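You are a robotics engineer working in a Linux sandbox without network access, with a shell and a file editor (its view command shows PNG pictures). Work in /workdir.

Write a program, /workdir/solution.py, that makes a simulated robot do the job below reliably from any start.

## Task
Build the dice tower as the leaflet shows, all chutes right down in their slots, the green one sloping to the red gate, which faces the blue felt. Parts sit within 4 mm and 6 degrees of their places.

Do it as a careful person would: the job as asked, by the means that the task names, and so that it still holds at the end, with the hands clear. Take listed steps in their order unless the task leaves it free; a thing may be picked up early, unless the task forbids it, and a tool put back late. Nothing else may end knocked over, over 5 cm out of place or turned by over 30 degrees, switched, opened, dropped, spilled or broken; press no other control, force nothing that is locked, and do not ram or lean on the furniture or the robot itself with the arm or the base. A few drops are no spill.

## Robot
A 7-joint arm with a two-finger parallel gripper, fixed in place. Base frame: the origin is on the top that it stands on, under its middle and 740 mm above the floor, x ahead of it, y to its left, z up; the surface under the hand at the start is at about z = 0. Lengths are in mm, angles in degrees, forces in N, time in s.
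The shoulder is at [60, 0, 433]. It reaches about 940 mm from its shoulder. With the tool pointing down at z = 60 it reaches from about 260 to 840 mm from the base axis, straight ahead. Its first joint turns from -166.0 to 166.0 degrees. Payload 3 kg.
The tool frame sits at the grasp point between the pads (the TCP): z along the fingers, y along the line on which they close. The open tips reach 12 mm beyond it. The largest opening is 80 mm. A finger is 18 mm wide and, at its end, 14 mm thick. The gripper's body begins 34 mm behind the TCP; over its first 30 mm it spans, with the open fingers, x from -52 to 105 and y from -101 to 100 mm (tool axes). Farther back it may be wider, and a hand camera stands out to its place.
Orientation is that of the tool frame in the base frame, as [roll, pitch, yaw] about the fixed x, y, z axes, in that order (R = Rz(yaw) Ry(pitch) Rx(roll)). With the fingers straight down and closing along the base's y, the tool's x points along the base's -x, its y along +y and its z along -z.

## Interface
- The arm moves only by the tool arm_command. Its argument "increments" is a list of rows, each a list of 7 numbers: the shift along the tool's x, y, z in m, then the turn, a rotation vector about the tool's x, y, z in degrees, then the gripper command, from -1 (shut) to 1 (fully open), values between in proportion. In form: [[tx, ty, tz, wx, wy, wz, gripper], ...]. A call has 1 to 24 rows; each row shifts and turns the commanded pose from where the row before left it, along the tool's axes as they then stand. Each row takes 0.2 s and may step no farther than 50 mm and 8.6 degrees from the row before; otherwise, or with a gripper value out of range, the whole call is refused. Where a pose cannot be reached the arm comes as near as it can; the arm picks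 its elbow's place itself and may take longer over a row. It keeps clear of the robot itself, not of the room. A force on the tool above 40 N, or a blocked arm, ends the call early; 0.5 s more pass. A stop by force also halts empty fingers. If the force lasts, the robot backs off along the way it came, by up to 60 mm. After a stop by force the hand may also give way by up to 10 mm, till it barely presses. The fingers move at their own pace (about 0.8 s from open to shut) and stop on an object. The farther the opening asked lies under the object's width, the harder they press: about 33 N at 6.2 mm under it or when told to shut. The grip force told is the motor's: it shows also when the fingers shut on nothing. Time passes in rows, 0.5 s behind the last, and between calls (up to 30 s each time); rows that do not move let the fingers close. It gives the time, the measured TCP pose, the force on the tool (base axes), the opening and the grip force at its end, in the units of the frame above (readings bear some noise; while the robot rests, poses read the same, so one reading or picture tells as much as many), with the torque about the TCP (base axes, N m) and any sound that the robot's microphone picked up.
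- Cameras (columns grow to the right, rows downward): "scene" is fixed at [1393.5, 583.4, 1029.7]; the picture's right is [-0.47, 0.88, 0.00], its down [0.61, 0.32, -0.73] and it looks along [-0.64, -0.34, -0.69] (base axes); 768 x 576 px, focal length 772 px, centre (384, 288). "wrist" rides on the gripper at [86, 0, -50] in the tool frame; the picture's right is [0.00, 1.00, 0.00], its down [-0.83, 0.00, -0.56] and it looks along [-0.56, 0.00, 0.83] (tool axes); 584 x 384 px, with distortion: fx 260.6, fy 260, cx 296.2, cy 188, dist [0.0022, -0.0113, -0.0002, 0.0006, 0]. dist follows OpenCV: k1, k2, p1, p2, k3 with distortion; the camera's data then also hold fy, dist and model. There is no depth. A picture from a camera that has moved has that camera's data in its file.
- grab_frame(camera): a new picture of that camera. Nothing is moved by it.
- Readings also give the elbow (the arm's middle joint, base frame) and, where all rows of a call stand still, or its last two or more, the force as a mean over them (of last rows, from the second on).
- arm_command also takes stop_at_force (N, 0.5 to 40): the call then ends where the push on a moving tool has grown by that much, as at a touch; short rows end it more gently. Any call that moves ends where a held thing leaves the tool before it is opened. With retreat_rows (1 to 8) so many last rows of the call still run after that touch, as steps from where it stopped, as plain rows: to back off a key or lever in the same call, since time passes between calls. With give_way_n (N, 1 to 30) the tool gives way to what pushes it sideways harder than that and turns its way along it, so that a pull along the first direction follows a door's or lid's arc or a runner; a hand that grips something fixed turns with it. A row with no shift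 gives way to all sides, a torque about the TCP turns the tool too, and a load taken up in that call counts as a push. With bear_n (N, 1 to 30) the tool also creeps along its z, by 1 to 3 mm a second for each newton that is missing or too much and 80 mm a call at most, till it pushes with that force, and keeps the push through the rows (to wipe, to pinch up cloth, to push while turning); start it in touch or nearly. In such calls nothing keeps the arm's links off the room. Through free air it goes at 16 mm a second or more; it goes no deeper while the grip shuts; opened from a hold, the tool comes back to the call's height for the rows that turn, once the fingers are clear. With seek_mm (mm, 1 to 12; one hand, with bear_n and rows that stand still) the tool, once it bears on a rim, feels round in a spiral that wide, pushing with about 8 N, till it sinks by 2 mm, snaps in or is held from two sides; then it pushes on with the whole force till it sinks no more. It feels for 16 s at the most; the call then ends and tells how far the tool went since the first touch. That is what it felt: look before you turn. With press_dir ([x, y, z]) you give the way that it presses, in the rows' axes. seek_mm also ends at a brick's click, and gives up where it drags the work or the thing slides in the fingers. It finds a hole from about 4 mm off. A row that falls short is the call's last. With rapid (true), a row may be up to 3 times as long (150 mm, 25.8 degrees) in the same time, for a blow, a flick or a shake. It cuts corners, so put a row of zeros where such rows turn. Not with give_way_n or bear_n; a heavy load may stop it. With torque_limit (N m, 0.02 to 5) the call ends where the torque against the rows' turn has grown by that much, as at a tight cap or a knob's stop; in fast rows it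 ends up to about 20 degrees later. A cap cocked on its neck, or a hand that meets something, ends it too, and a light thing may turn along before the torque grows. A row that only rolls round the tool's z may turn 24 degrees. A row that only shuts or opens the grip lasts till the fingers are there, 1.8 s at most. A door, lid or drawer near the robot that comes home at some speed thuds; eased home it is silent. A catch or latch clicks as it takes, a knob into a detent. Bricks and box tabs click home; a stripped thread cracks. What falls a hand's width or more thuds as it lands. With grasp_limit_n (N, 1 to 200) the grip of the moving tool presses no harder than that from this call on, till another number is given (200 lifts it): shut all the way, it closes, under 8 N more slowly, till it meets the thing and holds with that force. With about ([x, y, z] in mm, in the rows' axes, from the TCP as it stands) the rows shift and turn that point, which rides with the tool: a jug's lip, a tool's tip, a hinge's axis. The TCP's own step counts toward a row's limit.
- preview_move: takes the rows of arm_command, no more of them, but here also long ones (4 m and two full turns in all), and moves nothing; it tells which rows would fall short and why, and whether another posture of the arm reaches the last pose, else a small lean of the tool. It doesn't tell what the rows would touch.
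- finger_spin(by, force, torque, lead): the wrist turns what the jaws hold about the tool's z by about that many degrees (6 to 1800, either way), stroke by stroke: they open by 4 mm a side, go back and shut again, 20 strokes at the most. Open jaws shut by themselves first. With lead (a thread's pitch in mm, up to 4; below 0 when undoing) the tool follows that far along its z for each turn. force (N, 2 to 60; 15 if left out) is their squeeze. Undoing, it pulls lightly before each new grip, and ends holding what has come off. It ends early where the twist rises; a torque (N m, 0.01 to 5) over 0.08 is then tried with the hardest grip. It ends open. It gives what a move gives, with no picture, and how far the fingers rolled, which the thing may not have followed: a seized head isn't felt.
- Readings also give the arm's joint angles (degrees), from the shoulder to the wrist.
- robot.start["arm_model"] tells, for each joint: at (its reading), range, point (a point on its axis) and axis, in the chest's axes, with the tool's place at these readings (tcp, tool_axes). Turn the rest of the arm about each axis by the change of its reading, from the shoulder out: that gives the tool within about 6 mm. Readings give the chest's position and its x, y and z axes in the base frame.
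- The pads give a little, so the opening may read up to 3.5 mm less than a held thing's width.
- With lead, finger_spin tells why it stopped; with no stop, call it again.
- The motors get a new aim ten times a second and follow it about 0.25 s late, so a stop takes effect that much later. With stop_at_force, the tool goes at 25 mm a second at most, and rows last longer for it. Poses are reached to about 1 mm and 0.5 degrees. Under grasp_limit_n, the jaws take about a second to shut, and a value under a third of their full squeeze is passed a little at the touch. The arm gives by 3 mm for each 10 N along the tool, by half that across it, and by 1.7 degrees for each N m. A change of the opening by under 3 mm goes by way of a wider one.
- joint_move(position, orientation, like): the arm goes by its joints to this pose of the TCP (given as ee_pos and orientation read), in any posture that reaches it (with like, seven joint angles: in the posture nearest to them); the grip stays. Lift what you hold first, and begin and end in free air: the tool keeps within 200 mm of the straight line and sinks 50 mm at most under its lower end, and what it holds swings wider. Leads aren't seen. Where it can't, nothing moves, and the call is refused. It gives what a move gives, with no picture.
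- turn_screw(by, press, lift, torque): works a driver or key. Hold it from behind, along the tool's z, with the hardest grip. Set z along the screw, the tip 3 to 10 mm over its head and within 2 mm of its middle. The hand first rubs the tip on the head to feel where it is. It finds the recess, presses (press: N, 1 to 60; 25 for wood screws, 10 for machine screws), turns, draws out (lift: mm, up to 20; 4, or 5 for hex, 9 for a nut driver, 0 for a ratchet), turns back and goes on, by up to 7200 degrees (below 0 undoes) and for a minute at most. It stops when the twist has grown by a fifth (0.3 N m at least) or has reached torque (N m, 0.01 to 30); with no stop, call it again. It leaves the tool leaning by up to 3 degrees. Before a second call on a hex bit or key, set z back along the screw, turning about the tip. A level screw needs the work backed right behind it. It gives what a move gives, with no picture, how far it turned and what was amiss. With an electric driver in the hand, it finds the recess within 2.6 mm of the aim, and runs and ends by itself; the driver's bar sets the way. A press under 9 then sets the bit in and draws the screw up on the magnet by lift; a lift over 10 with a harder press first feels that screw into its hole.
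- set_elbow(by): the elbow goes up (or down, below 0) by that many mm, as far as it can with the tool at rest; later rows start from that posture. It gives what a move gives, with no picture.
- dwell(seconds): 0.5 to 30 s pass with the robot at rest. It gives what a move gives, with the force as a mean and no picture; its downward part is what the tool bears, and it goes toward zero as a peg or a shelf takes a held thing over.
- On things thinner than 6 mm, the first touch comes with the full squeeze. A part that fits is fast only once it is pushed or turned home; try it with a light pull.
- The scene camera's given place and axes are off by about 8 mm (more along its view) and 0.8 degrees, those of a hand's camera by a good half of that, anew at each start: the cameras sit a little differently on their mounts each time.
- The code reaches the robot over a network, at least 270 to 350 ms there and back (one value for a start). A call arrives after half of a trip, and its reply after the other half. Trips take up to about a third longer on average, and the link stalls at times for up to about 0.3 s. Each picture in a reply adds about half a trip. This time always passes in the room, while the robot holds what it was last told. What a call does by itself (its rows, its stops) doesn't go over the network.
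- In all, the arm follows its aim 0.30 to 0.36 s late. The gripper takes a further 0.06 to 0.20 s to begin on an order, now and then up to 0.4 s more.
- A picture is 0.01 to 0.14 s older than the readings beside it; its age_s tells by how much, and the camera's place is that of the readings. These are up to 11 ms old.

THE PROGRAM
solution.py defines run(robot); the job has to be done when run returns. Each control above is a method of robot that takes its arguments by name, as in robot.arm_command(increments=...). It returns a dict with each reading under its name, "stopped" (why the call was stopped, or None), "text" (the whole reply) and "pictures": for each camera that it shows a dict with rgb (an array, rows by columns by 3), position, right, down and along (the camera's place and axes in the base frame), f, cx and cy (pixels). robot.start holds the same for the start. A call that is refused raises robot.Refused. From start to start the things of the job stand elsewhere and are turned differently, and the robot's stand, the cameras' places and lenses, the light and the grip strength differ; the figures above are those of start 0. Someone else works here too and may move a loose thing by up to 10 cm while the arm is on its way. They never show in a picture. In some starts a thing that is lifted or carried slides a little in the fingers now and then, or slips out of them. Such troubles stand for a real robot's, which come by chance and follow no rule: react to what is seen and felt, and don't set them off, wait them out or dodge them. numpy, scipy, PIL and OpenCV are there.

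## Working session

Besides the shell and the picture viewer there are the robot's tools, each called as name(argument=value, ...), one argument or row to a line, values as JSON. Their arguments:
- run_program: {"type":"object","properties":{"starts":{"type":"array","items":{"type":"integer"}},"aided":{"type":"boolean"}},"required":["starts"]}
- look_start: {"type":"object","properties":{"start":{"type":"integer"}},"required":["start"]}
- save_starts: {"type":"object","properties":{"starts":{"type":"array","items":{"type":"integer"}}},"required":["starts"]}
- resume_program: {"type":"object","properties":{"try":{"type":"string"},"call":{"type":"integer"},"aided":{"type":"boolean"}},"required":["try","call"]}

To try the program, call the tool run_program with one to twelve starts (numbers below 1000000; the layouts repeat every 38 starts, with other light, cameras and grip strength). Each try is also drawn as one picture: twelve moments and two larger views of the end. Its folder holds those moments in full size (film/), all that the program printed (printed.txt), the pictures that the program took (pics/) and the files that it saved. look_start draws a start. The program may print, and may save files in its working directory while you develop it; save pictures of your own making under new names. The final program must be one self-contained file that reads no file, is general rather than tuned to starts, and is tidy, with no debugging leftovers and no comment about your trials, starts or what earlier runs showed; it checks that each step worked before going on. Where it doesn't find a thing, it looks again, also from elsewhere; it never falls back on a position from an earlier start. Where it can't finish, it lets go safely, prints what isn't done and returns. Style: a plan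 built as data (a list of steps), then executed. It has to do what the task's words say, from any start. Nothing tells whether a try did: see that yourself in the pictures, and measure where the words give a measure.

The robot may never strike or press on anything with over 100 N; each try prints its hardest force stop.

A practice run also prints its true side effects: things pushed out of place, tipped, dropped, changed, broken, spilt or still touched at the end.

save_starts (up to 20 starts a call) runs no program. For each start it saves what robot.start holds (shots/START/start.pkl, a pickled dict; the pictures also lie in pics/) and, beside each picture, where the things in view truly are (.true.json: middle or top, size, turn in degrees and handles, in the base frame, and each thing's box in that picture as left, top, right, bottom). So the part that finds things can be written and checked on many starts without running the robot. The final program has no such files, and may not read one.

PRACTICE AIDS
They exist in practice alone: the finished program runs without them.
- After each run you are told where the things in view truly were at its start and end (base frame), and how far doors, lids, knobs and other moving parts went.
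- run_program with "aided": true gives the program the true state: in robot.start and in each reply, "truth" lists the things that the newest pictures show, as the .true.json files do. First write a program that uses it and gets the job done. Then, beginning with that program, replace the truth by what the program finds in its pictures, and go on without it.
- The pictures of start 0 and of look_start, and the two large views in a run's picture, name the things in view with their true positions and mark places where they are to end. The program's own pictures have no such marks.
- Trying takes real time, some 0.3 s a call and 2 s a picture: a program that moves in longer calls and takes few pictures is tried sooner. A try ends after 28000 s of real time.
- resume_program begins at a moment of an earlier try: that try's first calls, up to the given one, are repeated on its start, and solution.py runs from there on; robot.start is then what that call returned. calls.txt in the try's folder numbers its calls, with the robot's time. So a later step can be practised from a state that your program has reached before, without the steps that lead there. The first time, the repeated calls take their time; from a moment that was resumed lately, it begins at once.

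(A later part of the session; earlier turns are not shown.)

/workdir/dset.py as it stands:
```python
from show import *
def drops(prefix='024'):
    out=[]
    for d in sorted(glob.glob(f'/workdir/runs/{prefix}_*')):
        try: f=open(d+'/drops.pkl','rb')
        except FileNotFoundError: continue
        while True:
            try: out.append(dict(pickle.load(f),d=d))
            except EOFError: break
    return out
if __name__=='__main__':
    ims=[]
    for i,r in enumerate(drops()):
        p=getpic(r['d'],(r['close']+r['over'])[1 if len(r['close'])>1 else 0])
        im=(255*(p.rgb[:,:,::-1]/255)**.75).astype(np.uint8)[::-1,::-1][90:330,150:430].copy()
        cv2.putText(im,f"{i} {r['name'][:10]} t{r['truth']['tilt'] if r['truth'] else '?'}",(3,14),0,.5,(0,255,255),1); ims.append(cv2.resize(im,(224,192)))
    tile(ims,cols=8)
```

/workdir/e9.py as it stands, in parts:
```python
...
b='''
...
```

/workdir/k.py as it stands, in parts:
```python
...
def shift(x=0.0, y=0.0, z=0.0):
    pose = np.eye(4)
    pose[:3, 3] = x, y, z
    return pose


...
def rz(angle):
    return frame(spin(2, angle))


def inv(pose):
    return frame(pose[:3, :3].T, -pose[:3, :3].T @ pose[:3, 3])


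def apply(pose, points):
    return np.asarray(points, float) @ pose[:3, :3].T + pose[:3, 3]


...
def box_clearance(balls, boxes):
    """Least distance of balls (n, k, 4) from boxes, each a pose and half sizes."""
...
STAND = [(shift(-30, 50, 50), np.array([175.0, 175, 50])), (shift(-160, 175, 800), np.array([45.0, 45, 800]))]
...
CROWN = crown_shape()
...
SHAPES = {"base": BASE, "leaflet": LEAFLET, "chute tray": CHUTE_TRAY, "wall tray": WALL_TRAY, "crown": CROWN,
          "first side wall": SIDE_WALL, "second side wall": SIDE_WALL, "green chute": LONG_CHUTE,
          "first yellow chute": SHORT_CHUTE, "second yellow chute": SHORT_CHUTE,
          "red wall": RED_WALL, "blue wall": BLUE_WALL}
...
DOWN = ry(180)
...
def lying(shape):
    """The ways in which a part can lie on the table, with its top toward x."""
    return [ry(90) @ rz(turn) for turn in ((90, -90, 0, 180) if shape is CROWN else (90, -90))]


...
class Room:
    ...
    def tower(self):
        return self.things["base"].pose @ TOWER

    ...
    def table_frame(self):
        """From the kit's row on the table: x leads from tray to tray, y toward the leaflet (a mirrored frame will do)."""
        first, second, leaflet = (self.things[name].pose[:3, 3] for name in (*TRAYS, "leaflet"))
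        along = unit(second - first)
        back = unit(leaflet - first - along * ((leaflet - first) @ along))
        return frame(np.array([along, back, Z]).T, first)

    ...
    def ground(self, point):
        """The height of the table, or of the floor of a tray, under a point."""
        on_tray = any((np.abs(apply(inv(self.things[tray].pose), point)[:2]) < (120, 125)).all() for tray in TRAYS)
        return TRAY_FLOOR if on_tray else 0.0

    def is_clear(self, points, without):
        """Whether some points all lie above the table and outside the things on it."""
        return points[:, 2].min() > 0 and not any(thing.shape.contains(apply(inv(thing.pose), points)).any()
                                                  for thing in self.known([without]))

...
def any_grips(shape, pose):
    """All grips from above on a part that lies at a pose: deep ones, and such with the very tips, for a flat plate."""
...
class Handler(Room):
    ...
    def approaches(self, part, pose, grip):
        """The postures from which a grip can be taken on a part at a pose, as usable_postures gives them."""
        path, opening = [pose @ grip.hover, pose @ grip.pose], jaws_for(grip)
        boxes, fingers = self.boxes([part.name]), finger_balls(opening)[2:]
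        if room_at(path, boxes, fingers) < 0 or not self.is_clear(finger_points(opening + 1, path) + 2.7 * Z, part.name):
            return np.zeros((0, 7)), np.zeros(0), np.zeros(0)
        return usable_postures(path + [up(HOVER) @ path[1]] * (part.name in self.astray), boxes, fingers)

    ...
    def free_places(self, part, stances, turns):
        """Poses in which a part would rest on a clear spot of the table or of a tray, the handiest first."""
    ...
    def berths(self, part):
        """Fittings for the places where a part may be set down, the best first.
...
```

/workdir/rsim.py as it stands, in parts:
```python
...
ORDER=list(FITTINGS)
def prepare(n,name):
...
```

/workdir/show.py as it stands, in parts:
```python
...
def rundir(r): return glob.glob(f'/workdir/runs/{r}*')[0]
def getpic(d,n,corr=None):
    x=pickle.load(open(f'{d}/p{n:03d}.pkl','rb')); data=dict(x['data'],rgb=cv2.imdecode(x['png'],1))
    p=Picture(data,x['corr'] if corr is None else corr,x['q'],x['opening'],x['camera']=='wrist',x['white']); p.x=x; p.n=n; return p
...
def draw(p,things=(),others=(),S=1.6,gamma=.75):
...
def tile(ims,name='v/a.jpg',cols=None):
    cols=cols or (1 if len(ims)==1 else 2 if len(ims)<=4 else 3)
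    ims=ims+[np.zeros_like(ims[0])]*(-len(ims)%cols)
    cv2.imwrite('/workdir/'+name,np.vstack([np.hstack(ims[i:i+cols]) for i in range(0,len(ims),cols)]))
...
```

```bash
cd /workdir && (timeout 560 python3 rsim.py flat $(seq 5 8 130) > o1.txt 2>&1 &) ; timeout 560 python3 rsim.py flat $(seq 6 8 130) > o2.txt 2>&1; sleep 5; sort -n o1.txt o2.txt
```

```text
5 L5 red wall [570. 214.   2.] r609 z: [-0.0, 1.0, 0.0] ok - - G(w66 0.05) LYING G(w66 0.24) TOWER 106s
6 L6 blue wall [282. 470.   2.] r548 z: [-0.0, 1.0, 0.0] ok G(w66 0.27) TOWER 17s
13 L13 red wall [455. 195.   2.] r495 z: [-0.0, 1.0, 0.0] !! there is no grip on the red wall as it lies - - - 36s
14 L14 blue wall [378. 299.   2.] r482 z: [-0.0, 1.0, 0.0] !! there is no grip on the blue wall as it lies - - - 21s
21 L21 red wall [261. 384.   2.] r464 z: [-0.0, -1.0, 0.0] ok G(w66 0.31) TOWER 16s
22 L22 blue wall [492. 285.   2.] r569 z: [-0.0, -1.0, 0.0] ok G(w66 -0.05) TOWER 39s
29 L29 red wall [429. 155.   2.] r456 z: [-0.0, 1.0, 0.0] !! there is no grip on the red wall as it lies - - - 28s
30 L30 blue wall [399. 246.   2.] r469 z: [-0.0, -1.0, 0.0] ok G(w66 0.32) TOWER 22s
37 L37 red wall [663. 221.   2.] r699 z: [-0.0, 1.0, 0.0] ok G(w66 0.20) TOWER 14s
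38 L0 blue wall [456. 241.   2.] r516 z: [-0.0, -1.0, 0.0] ok - G(w66 0.02) RACK G(w5 0.51) 29s
45 L7 red wall [ 373. -405.    2.] r551 z: [-0.0, 1.0, 0.0] !! there is no grip on the red wall as it lies - - - 28s
46 L8 blue wall [367. 383.   2.] r531 z: [-0.0, -1.0, 0.0] ok G(w66 0.22) TOWER 30s
53 L15 red wall [418. 140.   2.] r441 z: [-0.0, 1.0, 0.0] ok G(w66 0.19) TOWER 10s
54 L16 blue wall [594. 376.   2.] r703 z: [-0.0, 1.0, 0.0] !! there is no grip on the blue wall as it lies - - - 23s
61 L23 red wall [385. 266.   2.] r468 z: [-0.0, 1.0, 0.0] ok G(w66 0.32) TOWER 39s
62 L24 blue wall [681. 183.   2.] r705 z: [-0.0, -1.0, 0.0] ok G(w66 -0.04) TOWER 13s
69 L31 red wall [304. 319.   2.] r440 z: [-0.0, 1.0, 0.0] ok G(w66 0.17) TOWER 41s
70 L32 blue wall [430. 287.   2.] r517 z: [-0.0, -1.0, 0.0] !! there is no grip on the blue wall as it lies - - - 26s
77 L1 red wall [383. 429.   2.] r575 z: [-0.0, -1.0, 0.0] ok - G(w66 0.27) RACK G(w5 0.54) 12s
78 L2 blue wall [658. 179.   2.] r682 z: [-0.0, 1.0, 0.0] ok G(w66 0.11) TOWER 29s
85 L9 red wall [476. 151.   2.] r499 z: [-0.0, -1.0, 0.0] ok G(w66 0.27) TOWER 15s
86 L10 blue wall [633. 157.   2.] r653 z: [-0.0, -1.0, 0.0] ok G(w66 0.07) TOWER 11s
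93 L17 red wall [692. 153.   2.] r709 z: [-0.0, -1.0, 0.0] ok G(w66 0.27) TOWER 17s
94 L18 blue wall [608. 301.   2.] r678 z: [-0.0, 1.0, 0.0] !! there is no grip on the blue wall as it lies - - - 23s
101 L25 red wall [407. 387.   2.] r561 z: [-0.0, -1.0, 0.0] ok - G(w66 0.26) RACK G(w5 0.57) 17s
102 L26 blue wall [589. 244.   2.] r638 z: [-0.0, -1.0, 0.0] ok - G(w66 0.00) RACK G(w5 0.52) 10s
109 L33 red wall [619. 211.   2.] r654 z: [-0.0, 1.0, 0.0] ok G(w66 0.10) TOWER 9s
110 L34 blue wall [432. 226.   2.] r488 z: [-0.0, 1.0, 0.0] ok G(w66 0.29) TOWER 13s
118 L4 blue wall [564. 264.   2.] r623 z: [-0.0, -1.0, 0.0] !! there is no grip on the blue wall as it lies - - - 21s
126 L12 blue wall [385. 233.   2.] r449 z: [-0.0, 1.0, 0.0] ok G(w66 0.30) TOWER 60s
```

```bash
cd /workdir && cat > t_diag.py <<'EOF'
from rsim import *
def flatcase(i):
    rng=np.random.default_rng(i); n=i%38; name=ORDER[i%8]; B=prepare(n,name); sh=SHAPES[name]
    a=(B.slots.get(name) if name!='crown' else L[n]['crown'])[:3,3]; b=B.tower[:3,3]
    for _ in range(999):
        spot=(a+(b-a)*rng.uniform()+rng.normal(0,60,3))*[1,1,0]
        st=rng.choice(lying(sh)+([DOWN,np.eye(4)] if sh is CROWN else []))
        half=np.abs(st[:3,:3])@sh.half
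        pose=shift(*spot[:2],B.ground(spot)+half[2])@rz(rng.uniform(0,360))@st@shift(*-sh.middle)
        P=apply(pose,sh.points)
        if B.is_clear(P+.7*Z,name) and box_clearance(np.pad(P,((0,0),(0,1)))[None],STAND)[0]>0 and apply(inv(B.table_frame()),P)[:,1].min()>-170: break
    return B,name,pose
if __name__=='__main__':
  for i in map(int,sys.argv[1:]):
    B,name,pose=flatcase(i); part=B.things[name]; part.pose=pose; B.astray[name]=pose[:3,3]
    G=any_grips(part.shape,pose); A=[(g,B.approaches(part,pose,g)[1].max(initial=0)) for g in G]
    ok=[(round(g.pose[2,3]),round(np.degrees(np.arcsin(-g.pose[2,2]))),round(e,2)) for g,e in A if e>0]
    bs=list(B.berths(part))
    free=sum(1 for _ in B.free_places(part,lying(part.shape)[:1],range(0,360,45)))
    print(i,name,len(G),'ok',len(ok),sorted(set(o[:2] for o in ok)),'seats',[len(b.seats) for b in bs],'free',free,flush=True)
EOF
(timeout 560 python3 t_diag.py 13 14 29 45 > o1.txt 2>&1 &) ; timeout 560 python3 t_diag.py 54 70 94 118 > o2.txt 2>&1; sleep 15; sort -n o1.txt o2.txt
```

```text
125 L11 red wall [ 555. -355.    2.] r659 z: [-0.0, 1.0, 0.0] ok G(w66 0.23) TOWER 47s
13 red wall 155 ok 0 [] seats [2, 2, 18] free 22
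14 blue wall 155 ok 0 [] seats [2, 4, 32] free 30
29 red wall 155 ok 8 [(50, 8), (57, 0), (61, -23), (63, -15), (64, -7), (103, -30), (105, -23)] seats [2, 2, 2] free 10
45 red wall 155 ok 0 [] seats [2, 2, 2] free 8
54 blue wall 155 ok 0 [] seats [2, 4, 0] free 2
70 blue wall 155 ok 0 [] seats [2, 4, 8] free 18
94 blue wall 155 ok 0 [] seats [2, 4, 6] free 4
118 blue wall 155 ok 0 [] seats [2, 4, 0] free 2
```

```bash
cd /workdir && for s in 101 102 104 105 107 111; do echo == $s; grep -n "pic \|TROUBLE\|inspect" runs/027_start$s/trace.txt | grep -v "  fit" | grep -B5 -m1 "no grip" | cut -c1-150; ls runs/027_start$s/ck* | tr '\n' ' '; done; cat show.py | head -60
```

```text
== 101
286:[239] pic 52 wrist
289:[242] pic 53 wrist
291:[245] pic 54 wrist
293:[248] pic 55 wrist
303:[248] inspect 0.69 [804.65 399.09  28.37] [ 0.    1.   -0.01]
307:[248] TROUBLE OutOfReach('there is no grip on the first yellow chute as it lies')
runs/027_start101/ck0.pkl runs/027_start101/ck1.pkl runs/027_start101/ck2.pkl runs/027_start101/ck3.pkl runs/027_start101/ck4.pkl runs/027_start101/ck5.pkl runs/027_start101/ck6.pkl runs/027_start101/ck7.pkl == 102
464:[413] pic 89 wrist
467:[416] pic 90 wrist
470:[420] pic 91 wrist
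473:[424] pic 92 wrist
483:[424] inspect 0.63 [562.7  334.37  22.79] [ 0.11  0.08 -0.99]
487:[424] TROUBLE OutOfReach('there is no grip on the crown as it lies')
runs/027_start102/ck0.pkl runs/027_start102/ck1.pkl runs/027_start102/ck10.pkl runs/027_start102/ck11.pkl runs/027_start102/ck2.pkl runs/027_start102/ck3.pkl runs/027_start102/ck4.pkl runs/027_start102/ck5.pkl runs/027_start102/ck6.pkl runs/027_start102/ck7.pkl runs/027_start102/ck8.pkl runs/027_start102/ck9.pkl == 104
431:[398] pic 81 wrist
435:[402] pic 82 wrist
438:[406] pic 83 wrist
441:[410] pic 84 wrist
451:[410] inspect 0.84 [ 69.2  607.93  30.19] [-0.69 -0.72  0.07]
455:[410] TROUBLE OutOfReach('there is no grip on the blue wall as it lies')
runs/027_start104/ck0.pkl runs/027_start104/ck1.pkl runs/027_start104/ck10.pkl runs/027_start104/ck2.pkl runs/027_start104/ck3.pkl runs/027_start104/ck4.pkl runs/027_start104/ck5.pkl runs/027_start104/ck6.pkl runs/027_start104/ck7.pkl runs/027_start104/ck8.pkl runs/027_start104/ck9.pkl == 105
224:[206] pic 44 wrist
228:[210] pic 45 wrist
231:[214] pic 46 wrist
234:[218] pic 47 wrist
244:[218] inspect 0.88 [533.31  14.09  10.78] [ 0.   -1.   -0.02]
248:[218] TROUBLE OutOfReach('there is no grip on the second yellow chute as it lies')
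runs/027_start105/ck0.pkl runs/027_start105/ck1.pkl runs/027_start105/ck2.pkl runs/027_start105/ck3.pkl runs/027_start105/ck4.pkl runs/027_start105/ck5.pkl runs/027_start105/ck6.pkl runs/027_start105/ck7.pkl runs/027_start105/ck8.pkl == 107
120:[110] pic 26 wrist
123:[113] pic 27 wrist
125:[116] pic 28 wrist
127:[119] pic 29 wrist
137:[119] inspect 0.83 [741.59 373.33  26.06] [ 0.14 -0.97  0.2 ]
141:[119] TROUBLE OutOfReach('there is no grip on the second side wall as it lies')
runs/027_start107/ck0.pkl runs/027_start107/ck1.pkl runs/027_start107/ck2.pkl runs/027_start107/ck3.pkl runs/027_start107/ck4.pkl == 111
361:[333] TROUBLE Trouble('the crown does not stand ready')
365:[337] pic 73 wrist
367:[340] pic 74 wrist
369:[343] pic 75 wrist
379:[343] inspect 0.77 [397.05 817.36  22.57] [-0.  0.  1.]
384:[343] TROUBLE OutOfReach('there is no grip on the crown as it lies')
runs/027_start111/ck0.pkl runs/027_start111/ck1.pkl runs/027_start111/ck10.pkl runs/027_start111/ck11.pkl runs/027_start111/ck2.pkl runs/027_start111/ck3.pkl runs/027_start111/ck4.pkl runs/027_start111/ck5.pkl runs/027_start111/ck6.pkl runs/027_start111/ck7.pkl runs/027_start111/ck8.pkl runs/027_start111/ck9.pkl """show.py run f12 p7 ... : overlays of fits / plain pictures"""
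import sys,glob,pickle
from k import *
def rundir(r): return glob.glob(f'/workdir/runs/{r}*')[0]
def getpic(d,n,corr=None):
    x=pickle.load(open(f'{d}/p{n:03d}.pkl','rb')); data=dict(x['data'],rgb=cv2.imdecode(x['png'],1))
    p=Picture(data,x['corr'] if corr is None else corr,x['q'],x['opening'],x['camera']=='wrist',x['white']); p.x=x; p.n=n; return p
def getfits(d):
    out={}
    with open(f'{d}/fits.pkl','rb') as f:
        while True:
            try: x=pickle.load(f); out[x['id']]=x
            except EOFError: return out
def mk(name,pose,held):
    t=Thing(name,SHAPES[name],pose); t.held=held; return t
def draw(p,things=(),others=(),S=1.6,gamma=.75):
    im=cv2.resize((255*(p.rgb[:,:,::-1]/255)**gamma).astype(np.uint8),None,fx=S,fy=S,interpolation=cv2.INTER_CUBIC)
    for t in things:
        e=find_edges(p,t,list(others),np.zeros(3),3)
        if e is None: continue
        miss,w=nearest_steps(e,np.zeros(len(e.pixels)),.8)
        for u,m,ww in zip(e.pixels,miss,w):
            cv2.circle(im,tuple(np.round(((u+.5)*S-.5)*8).astype(int).tolist()),7,(0,255,0) if ww>.25 else (255,0,255),-1,cv2.LINE_AA,3)
    if p.tool is not None: im=im[::-1,::-1].copy()
    else: im=cv2.resize(im,(int(584*S),int(384*S)))
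    cv2.putText(im,str(p.n),(5,25),0,.8,(0,255,255),2)
    return im
def tile(ims,name='v/a.jpg',cols=None):
    cols=cols or (1 if len(ims)==1 else 2 if len(ims)<=4 else 3)
    ims=ims+[np.zeros_like(ims[0])]*(-len(ims)%cols)
    cv2.imwrite('/workdir/'+name,np.vstack([np.hstack(ims[i:i+cols]) for i in range(0,len(ims),cols)]))
if __name__=='__main__':
    d=rundir(sys.argv[1]); ims=[]; S=1.4 if len(sys.argv)<=6 else 1.0
    for a in sys.argv[2:]:
        if a[0]=='f':
            F=getfits(d); fs=[F[int(i)] for i in a[1:].split(',')]; f=fs[0]
            ims.append(draw(getpic(d,f['pics'][-1],f['corr']),[mk(g['name'],g['after'],g['held']) for g in fs],[mk(*o) for o in f['others'] if o[0] not in [g['name'] for g in fs]],S))
        else: ims.append(draw(getpic(d,int(a[1:])),S=S))
    tile(ims)
```

```bash
cd /workdir && cat > t_v.py <<'EOF'
from show import *
ims=[draw(getpic(rundir(f'027_start{s}'),n),S=1.0) for s,n in ((101,54),(102,91),(104,83),(105,46),(107,28),(111,74))]
tile(ims)
EOF
python3 t_v.py
```

```text
(no output)
```

View /workdir/v/a.jpg

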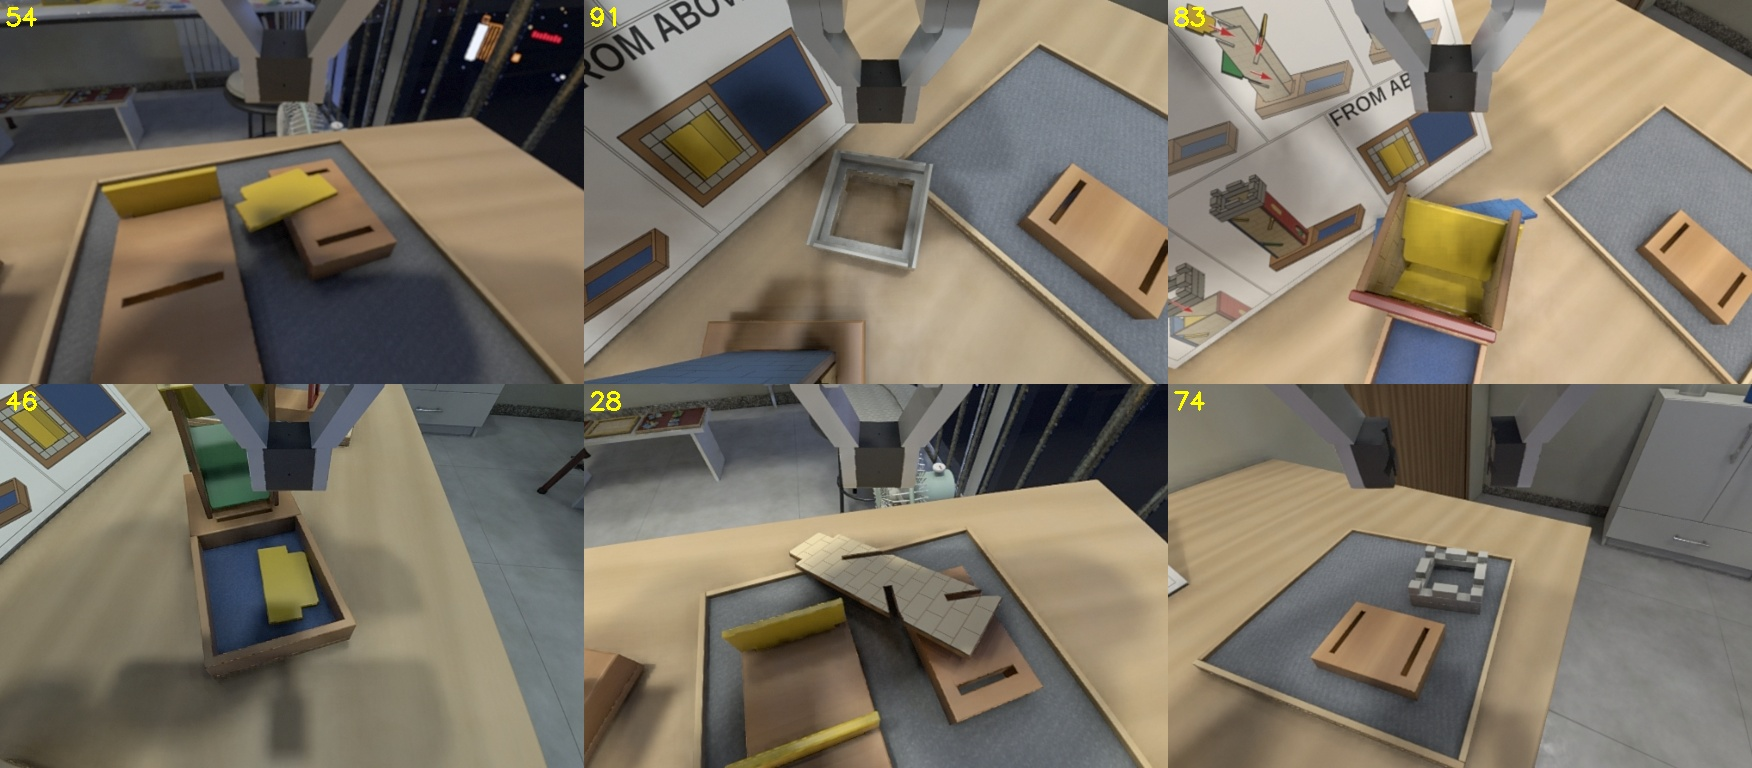

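```bash
cd /workdir && cp -r src src_v8 && cat ed.py && grep -n "def grid" -A6 src/e_vision.py && grep -n "def span" -A4 src/*.py && grep -n "def border" -A6 src/*.py && grep -n "def ramp" -A4 src/*.py && grep -n "ground(" src/*.py
```

```text
def sub(f,a,b):
    import glob; f=glob.glob(f'/workdir/src/{f}_*.py')[0]
    s=open(f).read(); assert s.count(a)==1,(f,a,s.count(a)); open(f,'w').write(s.replace(a,b))
def btw(f,a,b,new):
    import glob; f=glob.glob(f'/workdir/src/{f}_*.py')[0]
    s=open(f).read(); assert s.count(a)==1,(f,a,s.count(a)); i=s.index(a); j=s.index(b,i) if b else len(s); open(f,'w').write(s[:i]+new+s[j:])
115:def grid(xs, ys, zs):
116-    return np.array(list(itertools.product(*(np.atleast_1d(v) for v in (xs, ys, zs)))), float)
117-
118-
119-def border(x, y, z, count=5):
120-    """Points round a rectangle of given half sizes."""
121-    share = np.linspace(-0.85, 0.85, count)
src/e_vision.py:197:def span(half, count):
src/e_vision.py-198-    return np.linspace(-half, half, count)
src/e_vision.py-199-
src/e_vision.py-200-
src/e_vision.py-201-def on_board(xs, heights):
src/e_vision.py:119:def border(x, y, z, count=5):
src/e_vision.py-120-    """Points round a rectangle of given half sizes."""
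src/e_vision.py-121-    share = np.linspace(-0.85, 0.85, count)
src/e_vision.py-122-    return np.r_[grid(share * x, (-y, y), z), grid((-x, x), share * y, z)]
src/e_vision.py-123-
src/e_vision.py-124-
src/e_vision.py-125-class Sign:
src/e_vision.py:6:def ramp(value, low, high):
src/e_vision.py-7-    return np.clip((value - low) / (high - low), 0, 1)
src/e_vision.py-8-
src/e_vision.py-9-
src/e_vision.py-10-def log_colour(rgb):
src/g_room.py:115:    def ground(self, point):
src/g_room.py:263:        pose, _ = SIGNS["crown"].spot([picture], pose[:3, 3], 50, (self.ground(pose[:3, 3]),), step=4.0)
src/i_handle.py:204:                ground = shift(*spot[:2], self.ground(spot)) @ rz(heading(SHOULDER - spot) + turn)
```

```bash
cd /workdir && cat src/e_vision.py
```

```text
# --------------------------------------------------------------------------------- pictures

MOUNT = shift(86.1, 0, -50.2) @ ry(-34.2) @ rz(90)      # the wrist camera's nominal place on the tool


def ramp(value, low, high):
    return np.clip((value - low) / (high - low), 0, 1)


def log_colour(rgb):
    """Log brightness, and log red and blue against green."""
    logs = np.log(cv2.GaussianBlur(rgb, (0, 0), 0.7) + 6)
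    return np.stack([logs.mean(2), logs[..., 0] - logs[..., 1], logs[..., 2] - logs[..., 1]], 2)


def table_colour(rgb):
    """The log colour of the table: the commonest one in mid-picture that is clearly warmer than the greys."""
    rows, columns = rgb.shape[0] // 8, rgb.shape[1] // 8
    colour = log_colour(rgb)[rows:-rows:3, columns:-columns:3].reshape(-1, 3)
    colour = colour[colour[:, 0] > np.percentile(colour[:, 0], 30)]
    warm, levels = colour[:, 1] - colour[:, 2], np.arange(0, 0.8, 0.02)
    votes = (np.abs(warm[:, None] - levels) < 0.06).mean(0) * (levels + 0.1) ** 2 * (levels > np.percentile(warm, 5) + 0.2)
    return np.median(colour[np.abs(warm - levels[votes.argmax()]) < 0.1], 0)


class Picture:
    """A picture with its camera. `tool` is the tool's pose, for pictures from the wrist."""

    def __init__(self, data, correction, q, opening, on_wrist, white=None):
        self.rgb = np.asarray(data["rgb"], np.float32)
        axes = Rotation.from_matrix(np.array([data["right"], data["down"], data["along"]]).T).as_matrix()
        self.given = frame(axes, data["position"])
        self.correction, self.q, self.opening = correction, q, opening
        self.tool = self.given @ inv(MOUNT) if on_wrist else None
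        self.focal = np.array([data["f"], data.get("fy", data["f"])])
        self.centre = np.array([data["cx"], data["cy"]]) - 0.5
        self.lens = data.get("dist", np.zeros(5))
        self.white = table_colour(self.rgb) if white is None else white
        self.free = self.unobstructed()
        self.maps = None

    @property
    def pose(self):
        return self.given @ self.correction

    def project(self, points):
        local = (points - self.pose[:3, 3]) @ self.pose[:3, :3]
        x, y = (np.clip(local[..., i] / np.maximum(local[..., 2], 1), -2, 2) for i in (0, 1))
        k1, k2, p1, p2, k3 = self.lens
        r2 = x * x + y * y
        scale = 1 + r2 * (k1 + r2 * (k2 + r2 * k3))
        bent = np.stack([x * scale + 2 * p1 * x * y + p2 * (r2 + 2 * x * x),
                         y * scale + p1 * (r2 + 2 * y * y) + 2 * p2 * x * y], -1)
        return np.where(local[..., 2:] > 1, bent * self.focal + self.centre, -99)

    def unobstructed(self):
        """1 where the picture shows the room, 0 on the robot and along the border."""
        free = np.zeros(self.rgb.shape[:2], np.uint8)
        free[3:-3, 3:-3] = 1
        if self.tool is not None:
            for side, sections in itertools.product((-1, 1), (((10, -1, 15), (-11, -1, 15)),
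                                                               ((-9, 4, 16), (-27, 10, 28), (-45, 10, 28)))):
                corners = [(x, side * (self.opening / 2 + y), z) for z, *ys in sections for y in ys for x in (-11, 11)]
                hull = cv2.convexHull(self.project(apply(self.tool, corners)).round().astype(np.int32))
                cv2.fillConvexPoly(free, hull, 0)
            return free
        links = chain(np.array([self.q]))
        balls = np.vstack([place_balls(link, own)[0] for link, own in zip(links, BALLS)]
                          + [place_balls(links.tool, finger_balls(self.opening))[0]]
                          + [(*SHOULDER[:2], z, 80) for z in range(150, 500, 70)])
        depths = np.maximum((balls[:, :3] - self.pose[:3, 3]) @ self.pose[:3, 2], 50)
        for at, radius in zip(self.project(balls[:, :3]), (balls[:, 3] + 18) * self.focal[0] / depths):
            cv2.circle(free, tuple(int(v) for v in at), int(radius), 0, -1)
        return free

    def block(self, points):
        """Leaves the area that some points span out of all searches."""
        ahead = points[(points - self.pose[:3, 3]) @ self.pose[:3, 2] > 30]
        if len(ahead) > 2:
            cv2.fillConvexPoly(self.free, cv2.convexHull(self.project(ahead).astype(np.int32)), 0)

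    def index(self, pixels):
        height, width = self.free.shape
        return (np.clip(pixels[..., 1] + 0.5, 0, height - 1).astype(int),
                np.clip(pixels[..., 0] + 0.5, 0, width - 1).astype(int))

    def colours(self):
        """How well each pixel fits each name in COLOURS, judged against the table's wood."""
        if self.maps is None:
            light, red, blue = np.moveaxis(log_colour(self.rgb) - self.white + [0, 0.16, -0.25], 2, 0)
            neutral = 1 - ramp(np.abs(red - blue), 0.2, 0.32)
            maps = {"blue": ramp(blue - red, 0.3, 0.5), "green": ramp(np.minimum(-red, 0.1 - blue), 0.1, 0.25),
                    "yellow": ramp(-blue, 0.45, 0.65) * ramp(red, -0.1, 0.05) * (1 - ramp(red, 0.4, 0.55)),
                    "red": ramp(red + 0.4 * blue, 0.3, 0.5)}
            neutral = neutral * (1 - maps["green"])
            maps["wood"] = ramp(red - blue, 0.16, 0.3) * (1 - maps["yellow"]) * (1 - maps["red"])
            maps["brown"] = maps["wood"] * ramp(red, 0.17, 0.24)
            maps["table"] = maps["wood"] - maps["brown"]
            maps["sand"] = ramp(-red, -0.135, -0.105) * ramp(red, 0, 0.04) * ramp(-blue, 0.03, 0.1) * (1 - maps["yellow"])
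            around = cv2.blur(light, (25, 25))
            maps["grey"] = neutral * (1 - ramp(light, -0.25, 0.05))
            maps["white"] = neutral * ramp(light, -0.35, 0.05)
            maps["stone"] = neutral * np.maximum(ramp(light, -0.3, 0), ramp(light - around, 0.05, 0.25))
            maps["dark"] = ramp(cv2.blur(light, (11, 11)) - light, 0.02, 0.2)
            maps["ground"] = np.maximum(maps["wood"], maps["grey"] * ramp(blue - red, 0.02, 0.08))
            self.maps = np.stack([maps[name] for name in COLOURS]).astype(np.float32)
        return self.maps


# ------------------------------------------------------------- finding things by their colours

COLOURS = ("blue", "green", "yellow", "red", "wood", "brown", "table", "sand", "grey", "white", "stone", "dark", "ground")


def grid(xs, ys, zs):
    return np.array(list(itertools.product(*(np.atleast_1d(v) for v in (xs, ys, zs)))), float)


def border(x, y, z, count=5):
    """Points round a rectangle of given half sizes."""
    share = np.linspace(-0.85, 0.85, count)
    return np.r_[grid(share * x, (-y, y), z), grid((-x, x), share * y, z)]


class Sign:
    """How a thing looks: groups of (colour, weight, points). A weight below 0 speaks against it there.

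    The very first point, with its colour, is the key that picks the places worth trying.
    """

    def __init__(self, *groups, turns=360):
        self.turns = turns
        self.points = np.concatenate([points for _, _, points in groups])
        self.colours = np.concatenate([[COLOURS.index(name)] * len(points) for name, _, points in groups])
        self.weights = np.concatenate([[weight / len(points)] * len(points) for _, weight, points in groups])

    def match(self, poses, pictures):
        """How well the pictures agree with each pose, 0 to 1; what none of them shows counts for little."""
        out = []
        for some in np.array_split(poses, 1 + len(poses) // 2000):
            points = self.points @ some[:, :3, :3].transpose(0, 2, 1) + some[:, None, :3, 3]
            total, seen = 0.0, 0.0
            for picture in pictures:
                at = picture.index(picture.project(points))
                value = picture.colours()[(self.colours, *at)]
                total = total + np.where(self.weights < 0, 1 - value, value) * picture.free[at]
                seen = seen + picture.free[at]
            agreement = np.where(seen > 0, total / np.maximum(seen, 1), np.where(self.weights < 0, 0.6, 0.3))
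            out.append(agreement @ np.abs(self.weights) / np.abs(self.weights).sum())
        return np.concatenate(out)

    def clues(self, pictures, around, radius, step, heights):
        """Points on a grid round a place, and for each picture how strongly it shows the key colour there."""
        offsets = np.arange(-radius, radius + 1, step)
        cells = grid(around[0] + offsets, around[1] + offsets, heights)
        maps = [cv2.dilate(picture.colours()[self.colours[0]], np.ones((5, 5))) * picture.free for picture in pictures]
        return cells, np.array([shown[picture.index(picture.project(cells))] for shown, picture in zip(maps, pictures)])

    def spot(self, pictures, around, radius, levels=(0.0,), step=10.0):
        """The upright pose within a radius of a place that fits the pictures best, and how well."""
        cells, strength = self.clues(pictures, around, radius, step, levels[0] + self.points[0, 2])
        cells = cells[strength.max(0) > 0.5]
        if not len(cells):
            return None, 0.0
        turns = spin(2, np.arange(0, self.turns, 7.5))
        poses = frame(turns, cells[::1 + len(cells) // 1500, None] - turns @ self.points[0]).reshape(-1, 4, 4)
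        rng = np.random.default_rng(0)
        for spread in (0.6, 0.35, 0.2, 0.1):
            best = poses[np.argsort(-self.match(poses, pictures))[:40]]
            poses = np.repeat(best, 25, 0) @ twist(rng.normal(0, spread, (25 * len(best), 6)) * [step, step, 0, 0, 0, 7.5])
            poses[:, 2, 3] = rng.choice(levels, len(poses))
            poses = np.r_[best, poses]
        quality = self.match(poses, pictures)
        return poses[quality.argmax()], quality.max()

    def seek(self, pictures, around, radius, stances):
        """Like spot, for a thing that may lie in any way; the stances are the likeliest."""
        cells, strength = self.clues(pictures, around, radius, 8.0, (4, 18, 32, 50, 75, 100))
        cells = cells[(strength > 0.5).sum(0) >= min(2, len(pictures))]
        if not len(cells):
            return None, 0.0
        rng, count = np.random.default_rng(0), 40000
        body = self.points[self.weights > 0]
        lean = rng.normal(0, 1, (count, 6)) * rng.choice((4, 12, 90), (count, 1)) * [0, 0, 0, 1, 1, 0]
        poses = frame(spin(2, rng.uniform(0, 360, count)), rng.choice(cells, count)) @ twist(lean) @ rng.choice(stances, count)
        poses = poses @ frame(np.eye(3), -rng.choice(body, count))
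        for spread in 7 * 0.8 ** np.arange(12):
            lowest = (poses[:, 2, :3] @ body.T).min(1) + poses[:, 2, 3]
            poses[:, 2, 3] += np.clip(lowest, 2, 40) - lowest
            quality = self.match(poses, pictures)
            best = poses[np.argsort(-quality)[:int(20 + 25 * spread)]]
            moves = twist(rng.normal(0, spread, (20 * len(best), 6)) * rng.choice((0.2, 1), (20 * len(best), 6)))
            poses = np.r_[best, np.repeat(best, 20, 0) @ shift(*body.mean(0)) @ moves @ shift(*-body.mean(0))]
        return best[0], quality.max()


def span(half, count):
    return np.linspace(-half, half, count)


def on_board(xs, heights):
    return apply(BOARD, grid(xs, 0, heights))


SIGNS = {
    "leaflet": Sign(("blue", 1, on_board((130, 102, 158), (68, 46, 90))),
                    ("white", 2, np.r_[on_board(span(200, 9), (6, 287)), on_board((-203, 203), span(130, 7) + 148)]),
                    ("white", 1, on_board(span(180, 6), span(110, 4) + 148)),
                    ("yellow", 0.3, on_board(55 + span(8, 2), 68 + span(10, 2))),
                    ("white", -2, np.r_[on_board(span(200, 7), 312), on_board((-224, 224), span(130, 6) + 148)]),
                    ("wood", 1, grid(span(200, 9), -108, 0))),
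    "base": Sign(("blue", 3, grid((45, 1, 23, 67, 89), (0, -34, -17, 17, 34), 10)),
                 ("brown", 2, np.r_[border(42, 45, 28), grid(span(15, 2), span(15, 2), 28)] + TOWER[:3, 3] * X),
                 ("wood", 1, np.r_[grid(45 + span(50, 6), (-48, 48), 28), grid(103, span(40, 4), 28)]),
                 ("dark", 1, np.r_[grid(span(15, 4), (-31, 31), 27), grid((-31, 31), span(20, 4), 27)] - 55 * X),
                 ("table", 1.5, border(116, 61, 14, 7))),
    "chute tray": Sign(("green", 1.5, grid((55, 27, 41, 69, 83), 75, (58, 48, 68))),
                       ("yellow", 2, grid(55 + span(30, 5), (5, -65), (30, 42))),
                       ("wood", 1, grid(55 + span(22, 3), (40, -30), 18)),
                       ("grey", 1.5, border(108, 113, 8)), ("wood", 1.5, border(136, 141, 4))),
    "wall tray": Sign(("red", 2, grid((-55, -81, -29), -65, (100, 80, 155, 175))),
                      ("blue", 1.5, grid(-55 + span(26, 4), 5, (100, 155, 165, 175))),
                      ("grey", 1.5, border(108, 113, 8)), ("wood", 1.5, border(136, 141, 4))),
    "crown": Sign(("stone", 3, np.r_[grid(33.5, 0, 27), border(33.5, 33.5, 27, 7), grid((-33, 33), (-33, 33), 29)]),
                  ("stone", -1.5, grid(span(13, 3), span(13, 3), 16)),
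                  ("stone", -2, border(51, 51, 16)), ("ground", 1, border(58, 58, 8)), turns=90),
}


def silhouette(shape, colour):
    """The sign of a part seen from any side: its colour within its outline, and none of that just outside."""
    if shape is CROWN:
        return Sign((colour, 2, np.r_[border(36, 36, 5), border(33, 33, 16), border(33, 33, 26, 3)]),
                    (colour, -1, np.r_[border(52, 52, 15), grid(span(10, 2), span(10, 2), 15)]))
    edge = np.flatnonzero(shape.points[:, 1] > 2)
    edge = edge[::len(edge) // 36]
    rim, out = shape.points[edge] * [1, 0, 1], shape.first_normal[edge]
    face = grid(span(shape.half[0] - 10, 3), 0, shape.middle[2] + span(shape.half[2] - 10, 5))
    inside, outside = np.r_[face, rim - 3 * out], rim + 3 * out
    return Sign((colour, 1, inside[shape.contains(inside)]), (colour, -1, outside[~shape.contains(outside)]))


# ---------------------------------------------------------------- measuring things by their edges


class Thing:
    """A solid in the room. While it is held, its pose is given in the tool's frame."""

    def __init__(self, name, shape, pose=None, held=False):
        self.name, self.shape, self.pose, self.held = name, shape, pose, held

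    def seen_at(self, picture):
        if not self.held:
            return self.pose
        return (tool_pose(picture.q) if picture.tool is None else picture.tool) @ self.pose

    def box(self, margin=0.0):
        return self.pose @ shift(*self.shape.middle), self.shape.half + margin


Edges = namedtuple("Edges", "offsets strengths by_thing by_camera pixels normals")


def find_edges(picture, thing, others, pivot, reach):
    """Looks across a thing's visible edges for steps in colour, up to `reach` pixels to either side."""
    shape, pose, camera = thing.shape, thing.seen_at(picture), picture.pose
    eye = apply(inv(pose), camera[:3, 3])
    sight = unit(eye - shape.points)
    facing = np.stack([(sight * shape.first_normal).sum(1), (sight * shape.second_normal).sum(1)])
    points = apply(pose, shape.points)
    pixels = picture.project(points)
    tangents = picture.project(points + shape.tangents @ pose[:3, :3].T * 0.5) - pixels
    scale = picture.focal[0] / np.linalg.norm(eye - shape.points, axis=1)
    sliver = (facing.min(0) > 0) & (facing.min(0) * shape.depths * scale < 2)
    keep = np.flatnonzero((facing.max(0) > 0) & ~sliver & (picture.free[picture.index(pixels)] > 0)
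                          & (np.linalg.norm(tangents, axis=1) > 0.12 * scale))
    for other in [thing] + [o for o in others if o is not thing and o.pose is not None]:
        to_other = inv(other.seen_at(picture))
        keep = keep[~other.shape.hides(apply(to_other, camera[:3, 3]), apply(to_other, points[keep]))]
    if not len(keep):
        return None
    points, pixels, tangents = points[keep], pixels[keep], unit(tangents[keep])
    normals = np.c_[-tangents[:, 1], tangents[:, 0]]

    across = np.arange(-reach - 1, reach + 1.01, 0.5)
    at = (pixels[:, None, None] + across[:, None, None] * normals[:, None, None]
          + np.array([-1.2, 0, 1.2])[:, None] * tangents[:, None, None]).astype(np.float32)
    flat = at.reshape(len(keep), -1, 2)
    profile = cv2.remap(picture.rgb, flat[..., 0], flat[..., 1], cv2.INTER_CUBIC, borderMode=cv2.BORDER_REPLICATE)
    profile = profile.reshape(len(keep), len(across), 3, 3).mean(2)
    step = np.linalg.norm(profile[:, 2:] - profile[:, :-2], axis=2)
    before, here, after = step[:, :-2], step[:, 1:-1], step[:, 2:]
    offsets = across[2:-2] + 0.25 * (before - after) / np.minimum(before - 2 * here + after, -1e-6)
    contrast = here / (profile[:, 2:-2].mean(2) + 40)
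    strengths = contrast ** 2 / (contrast ** 2 + 0.07 ** 2) * ((here >= before) & (here > after))
    strengths *= picture.free[picture.index(at[:, 2:-2, 1])]
    order = np.argsort(-strengths, axis=1)[:, :int(2 + reach / 2)]
    offsets, strengths = np.take_along_axis(offsets, order, 1), np.take_along_axis(strengths, order, 1)

    local = apply(inv(camera), points)
    slope = np.c_[normals * picture.focal, -(normals * picture.focal * local[:, :2]).sum(1) / local[:, 2]] / local[:, 2:]
    own = slope @ camera[:3, :3].T @ pose[:3, :3]
    return Edges(np.where(strengths > 0, offsets, 99), strengths,
                 np.c_[own, np.radians(np.cross(shape.points[keep] - pivot, own))],
                 -np.c_[slope, np.radians(np.cross(local, slope))], pixels, normals)


def gather(pictures, thing, others, pivot, reach):
    found = [e for e in (find_edges(p, thing, others, pivot, reach) for p in pictures) if e is not None]
    return Edges(*map(np.concatenate, zip(*found))) if found else None


def agreement(edges, moves, width):
    """How well the steps found agree with edges moved by so many pixels (rows: proposals)."""
    table = np.arange(-64, 64.01, 0.25)
    value = (edges.strengths[:, None] * np.exp(-0.5 * ((table[:, None] - edges.offsets[:, None]) / width) ** 2)).max(2)
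    column = np.clip((moves + 64.125) * 4, 0, len(table) - 1).astype(int)
    return value[np.arange(len(value)), column].mean(1)


def search(edges, doubt):
    """The change of pose, within the doubt about it, that lays most edges on steps."""
    rng = np.random.default_rng(0)
    pick = rng.permutation(len(edges.offsets))[:500]
    edges = Edges(*(field[pick] for field in edges))
    tries = np.r_[np.zeros((1, 6)), rng.normal(0, 1.2, (5000, 6))]
    size = np.sqrt(np.mean((edges.by_thing * doubt) ** 2, 0)) + 1e-6
    for width in (2.2, 1.5, 1.0, 0.7, 0.6):
        value = agreement(edges, tries * doubt @ edges.by_thing.T, width) - 0.002 * (tries ** 2).sum(1)
        best = tries[np.argsort(-value)[:40]]
        tries = np.r_[best, np.repeat(best, 50, 0) + rng.normal(0, 1, (2000, 6)) * np.minimum(0.5, 0.5 * width / size)]
    return best[0] * doubt


def nearest_steps(edges, moves, width):
    """For each edge point: the miss to its likeliest step, and the weight that it deserves."""
    miss = edges.offsets - moves[:, None]
    weight = edges.strengths / (1 + (miss / width) ** 2) ** 2
    best = weight.argmax(1)[:, None]
    return np.take_along_axis(miss, best, 1)[:, 0], np.take_along_axis(weight, best, 1)[:, 0]


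Fit = namedtuple("Fit", "quality count moved spread")


def fit(pictures, thing, others, doubt, pivot=(0, 0, 0)):
    """Moves a thing to where its edges are seen; `doubt` is how far off it may be along and round its axes."""
    doubt, pivot = np.array(doubt, float) + 1e-4, np.array(pivot, float)
    start, total = thing.pose @ shift(*pivot), np.zeros(6)
    edges = gather(pictures, thing, others, pivot, 2)
    if edges is None:
        return Fit(0.0, 0, total, doubt)
    reach = np.percentile(np.linalg.norm(edges.by_thing * doubt, axis=1), 90) * 2.5
    for rounds in ((min(reach, 40), 6) if reach > 12 else (reach,) if reach > 1.5 else ()):
        edges = gather(pictures, thing, others, pivot, int(rounds + 2))
        if edges is not None:
            total += search(edges, doubt * min(1, rounds / reach))
            thing.pose = start @ twist(total) @ shift(*-pivot)
    for width in (1.2, 0.8):
        edges = gather(pictures, thing, others, pivot, 4)
        if edges is None:
            return Fit(0.0, 0, total, doubt)
        change = np.zeros(6)
        for _ in range(8):
            miss, weight = nearest_steps(edges, edges.by_thing @ change, width)
            information = edges.by_thing.T * weight @ edges.by_thing + np.diag(doubt ** -2)
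            change += np.linalg.solve(information, edges.by_thing.T @ (weight * miss) - (total + change) / doubt ** 2)
        total += change
        thing.pose = start @ twist(total) @ shift(*-pivot)
    quality = agreement(edges, (edges.by_thing @ change)[None], 0.8)[0]
    return Fit(quality, len(miss), total, np.sqrt(np.diag(np.linalg.inv(information))))


def best_fit(pictures, thing, poses, others, doubts, pivot=(0, 0, 0)):
    """Fits a thing from each of some poses, once for each doubt; gives the best pose reached and its quality."""
    results = []
    for pose in poses:
        trial = Thing(thing.name, thing.shape, pose, thing.held)
        quality = [fit(pictures, trial, others, doubt, pivot).quality for doubt in doubts][-1]
        results.append((trial.pose, quality))
    return max(results, key=lambda result: result[1])


def calibrate(pictures, thing, correction):
    """Finds the camera's true place on its mount, together with a thing that stands on the table."""
    doubt = np.array([6, 6, 9, 0.6, 0.6, 0.6, 30, 30, 0.02, 0.005, 0.005, 10])
    rough = []
    for picture in pictures:
        single = Thing(thing.name, thing.shape, thing.pose)
        fit([picture], single, [], (7, 7, 7, 0.4, 0.4, 2))
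        rough.append(inv(picture.pose) @ single.pose)

    def mismatch(x):
        place = thing.pose @ twist(x[6:])
        return np.r_[np.concatenate([untwist(inv(place) @ p.given @ twist(x[:6]) @ seen) * [1, 1, 1, 2, 2, 2]
                                     for p, seen in zip(pictures, rough)]), 0.5 * x / doubt]

    x = least_squares(mismatch, np.zeros(12), loss="soft_l1").x
    correction[:] = twist(x[:6])
    thing.pose = thing.pose @ shift(x[6], x[7]) @ rz(x[11])
    for width in (2.0, 1.2, 0.8, 0.8):
        edges = gather(pictures, thing, [], np.zeros(3), 5)
        slopes = np.c_[edges.by_camera, edges.by_thing]
        known, change = np.r_[untwist(correction), np.zeros(6)], np.zeros(12)
        for _ in range(8):
            miss, weight = nearest_steps(edges, slopes @ change, width)
            change += np.linalg.solve(slopes.T * weight @ slopes + np.diag(doubt ** -2),
                                      slopes.T @ (weight * miss) - (known + change) / doubt ** 2)
        correction[:] = correction @ twist(change[:6])
        thing.pose = thing.pose @ shift(*change[6:8]) @ rz(change[11])
    return [fit([p], Thing(thing.name, thing.shape, thing.pose), [], np.zeros(6)).quality for p in pictures]
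```

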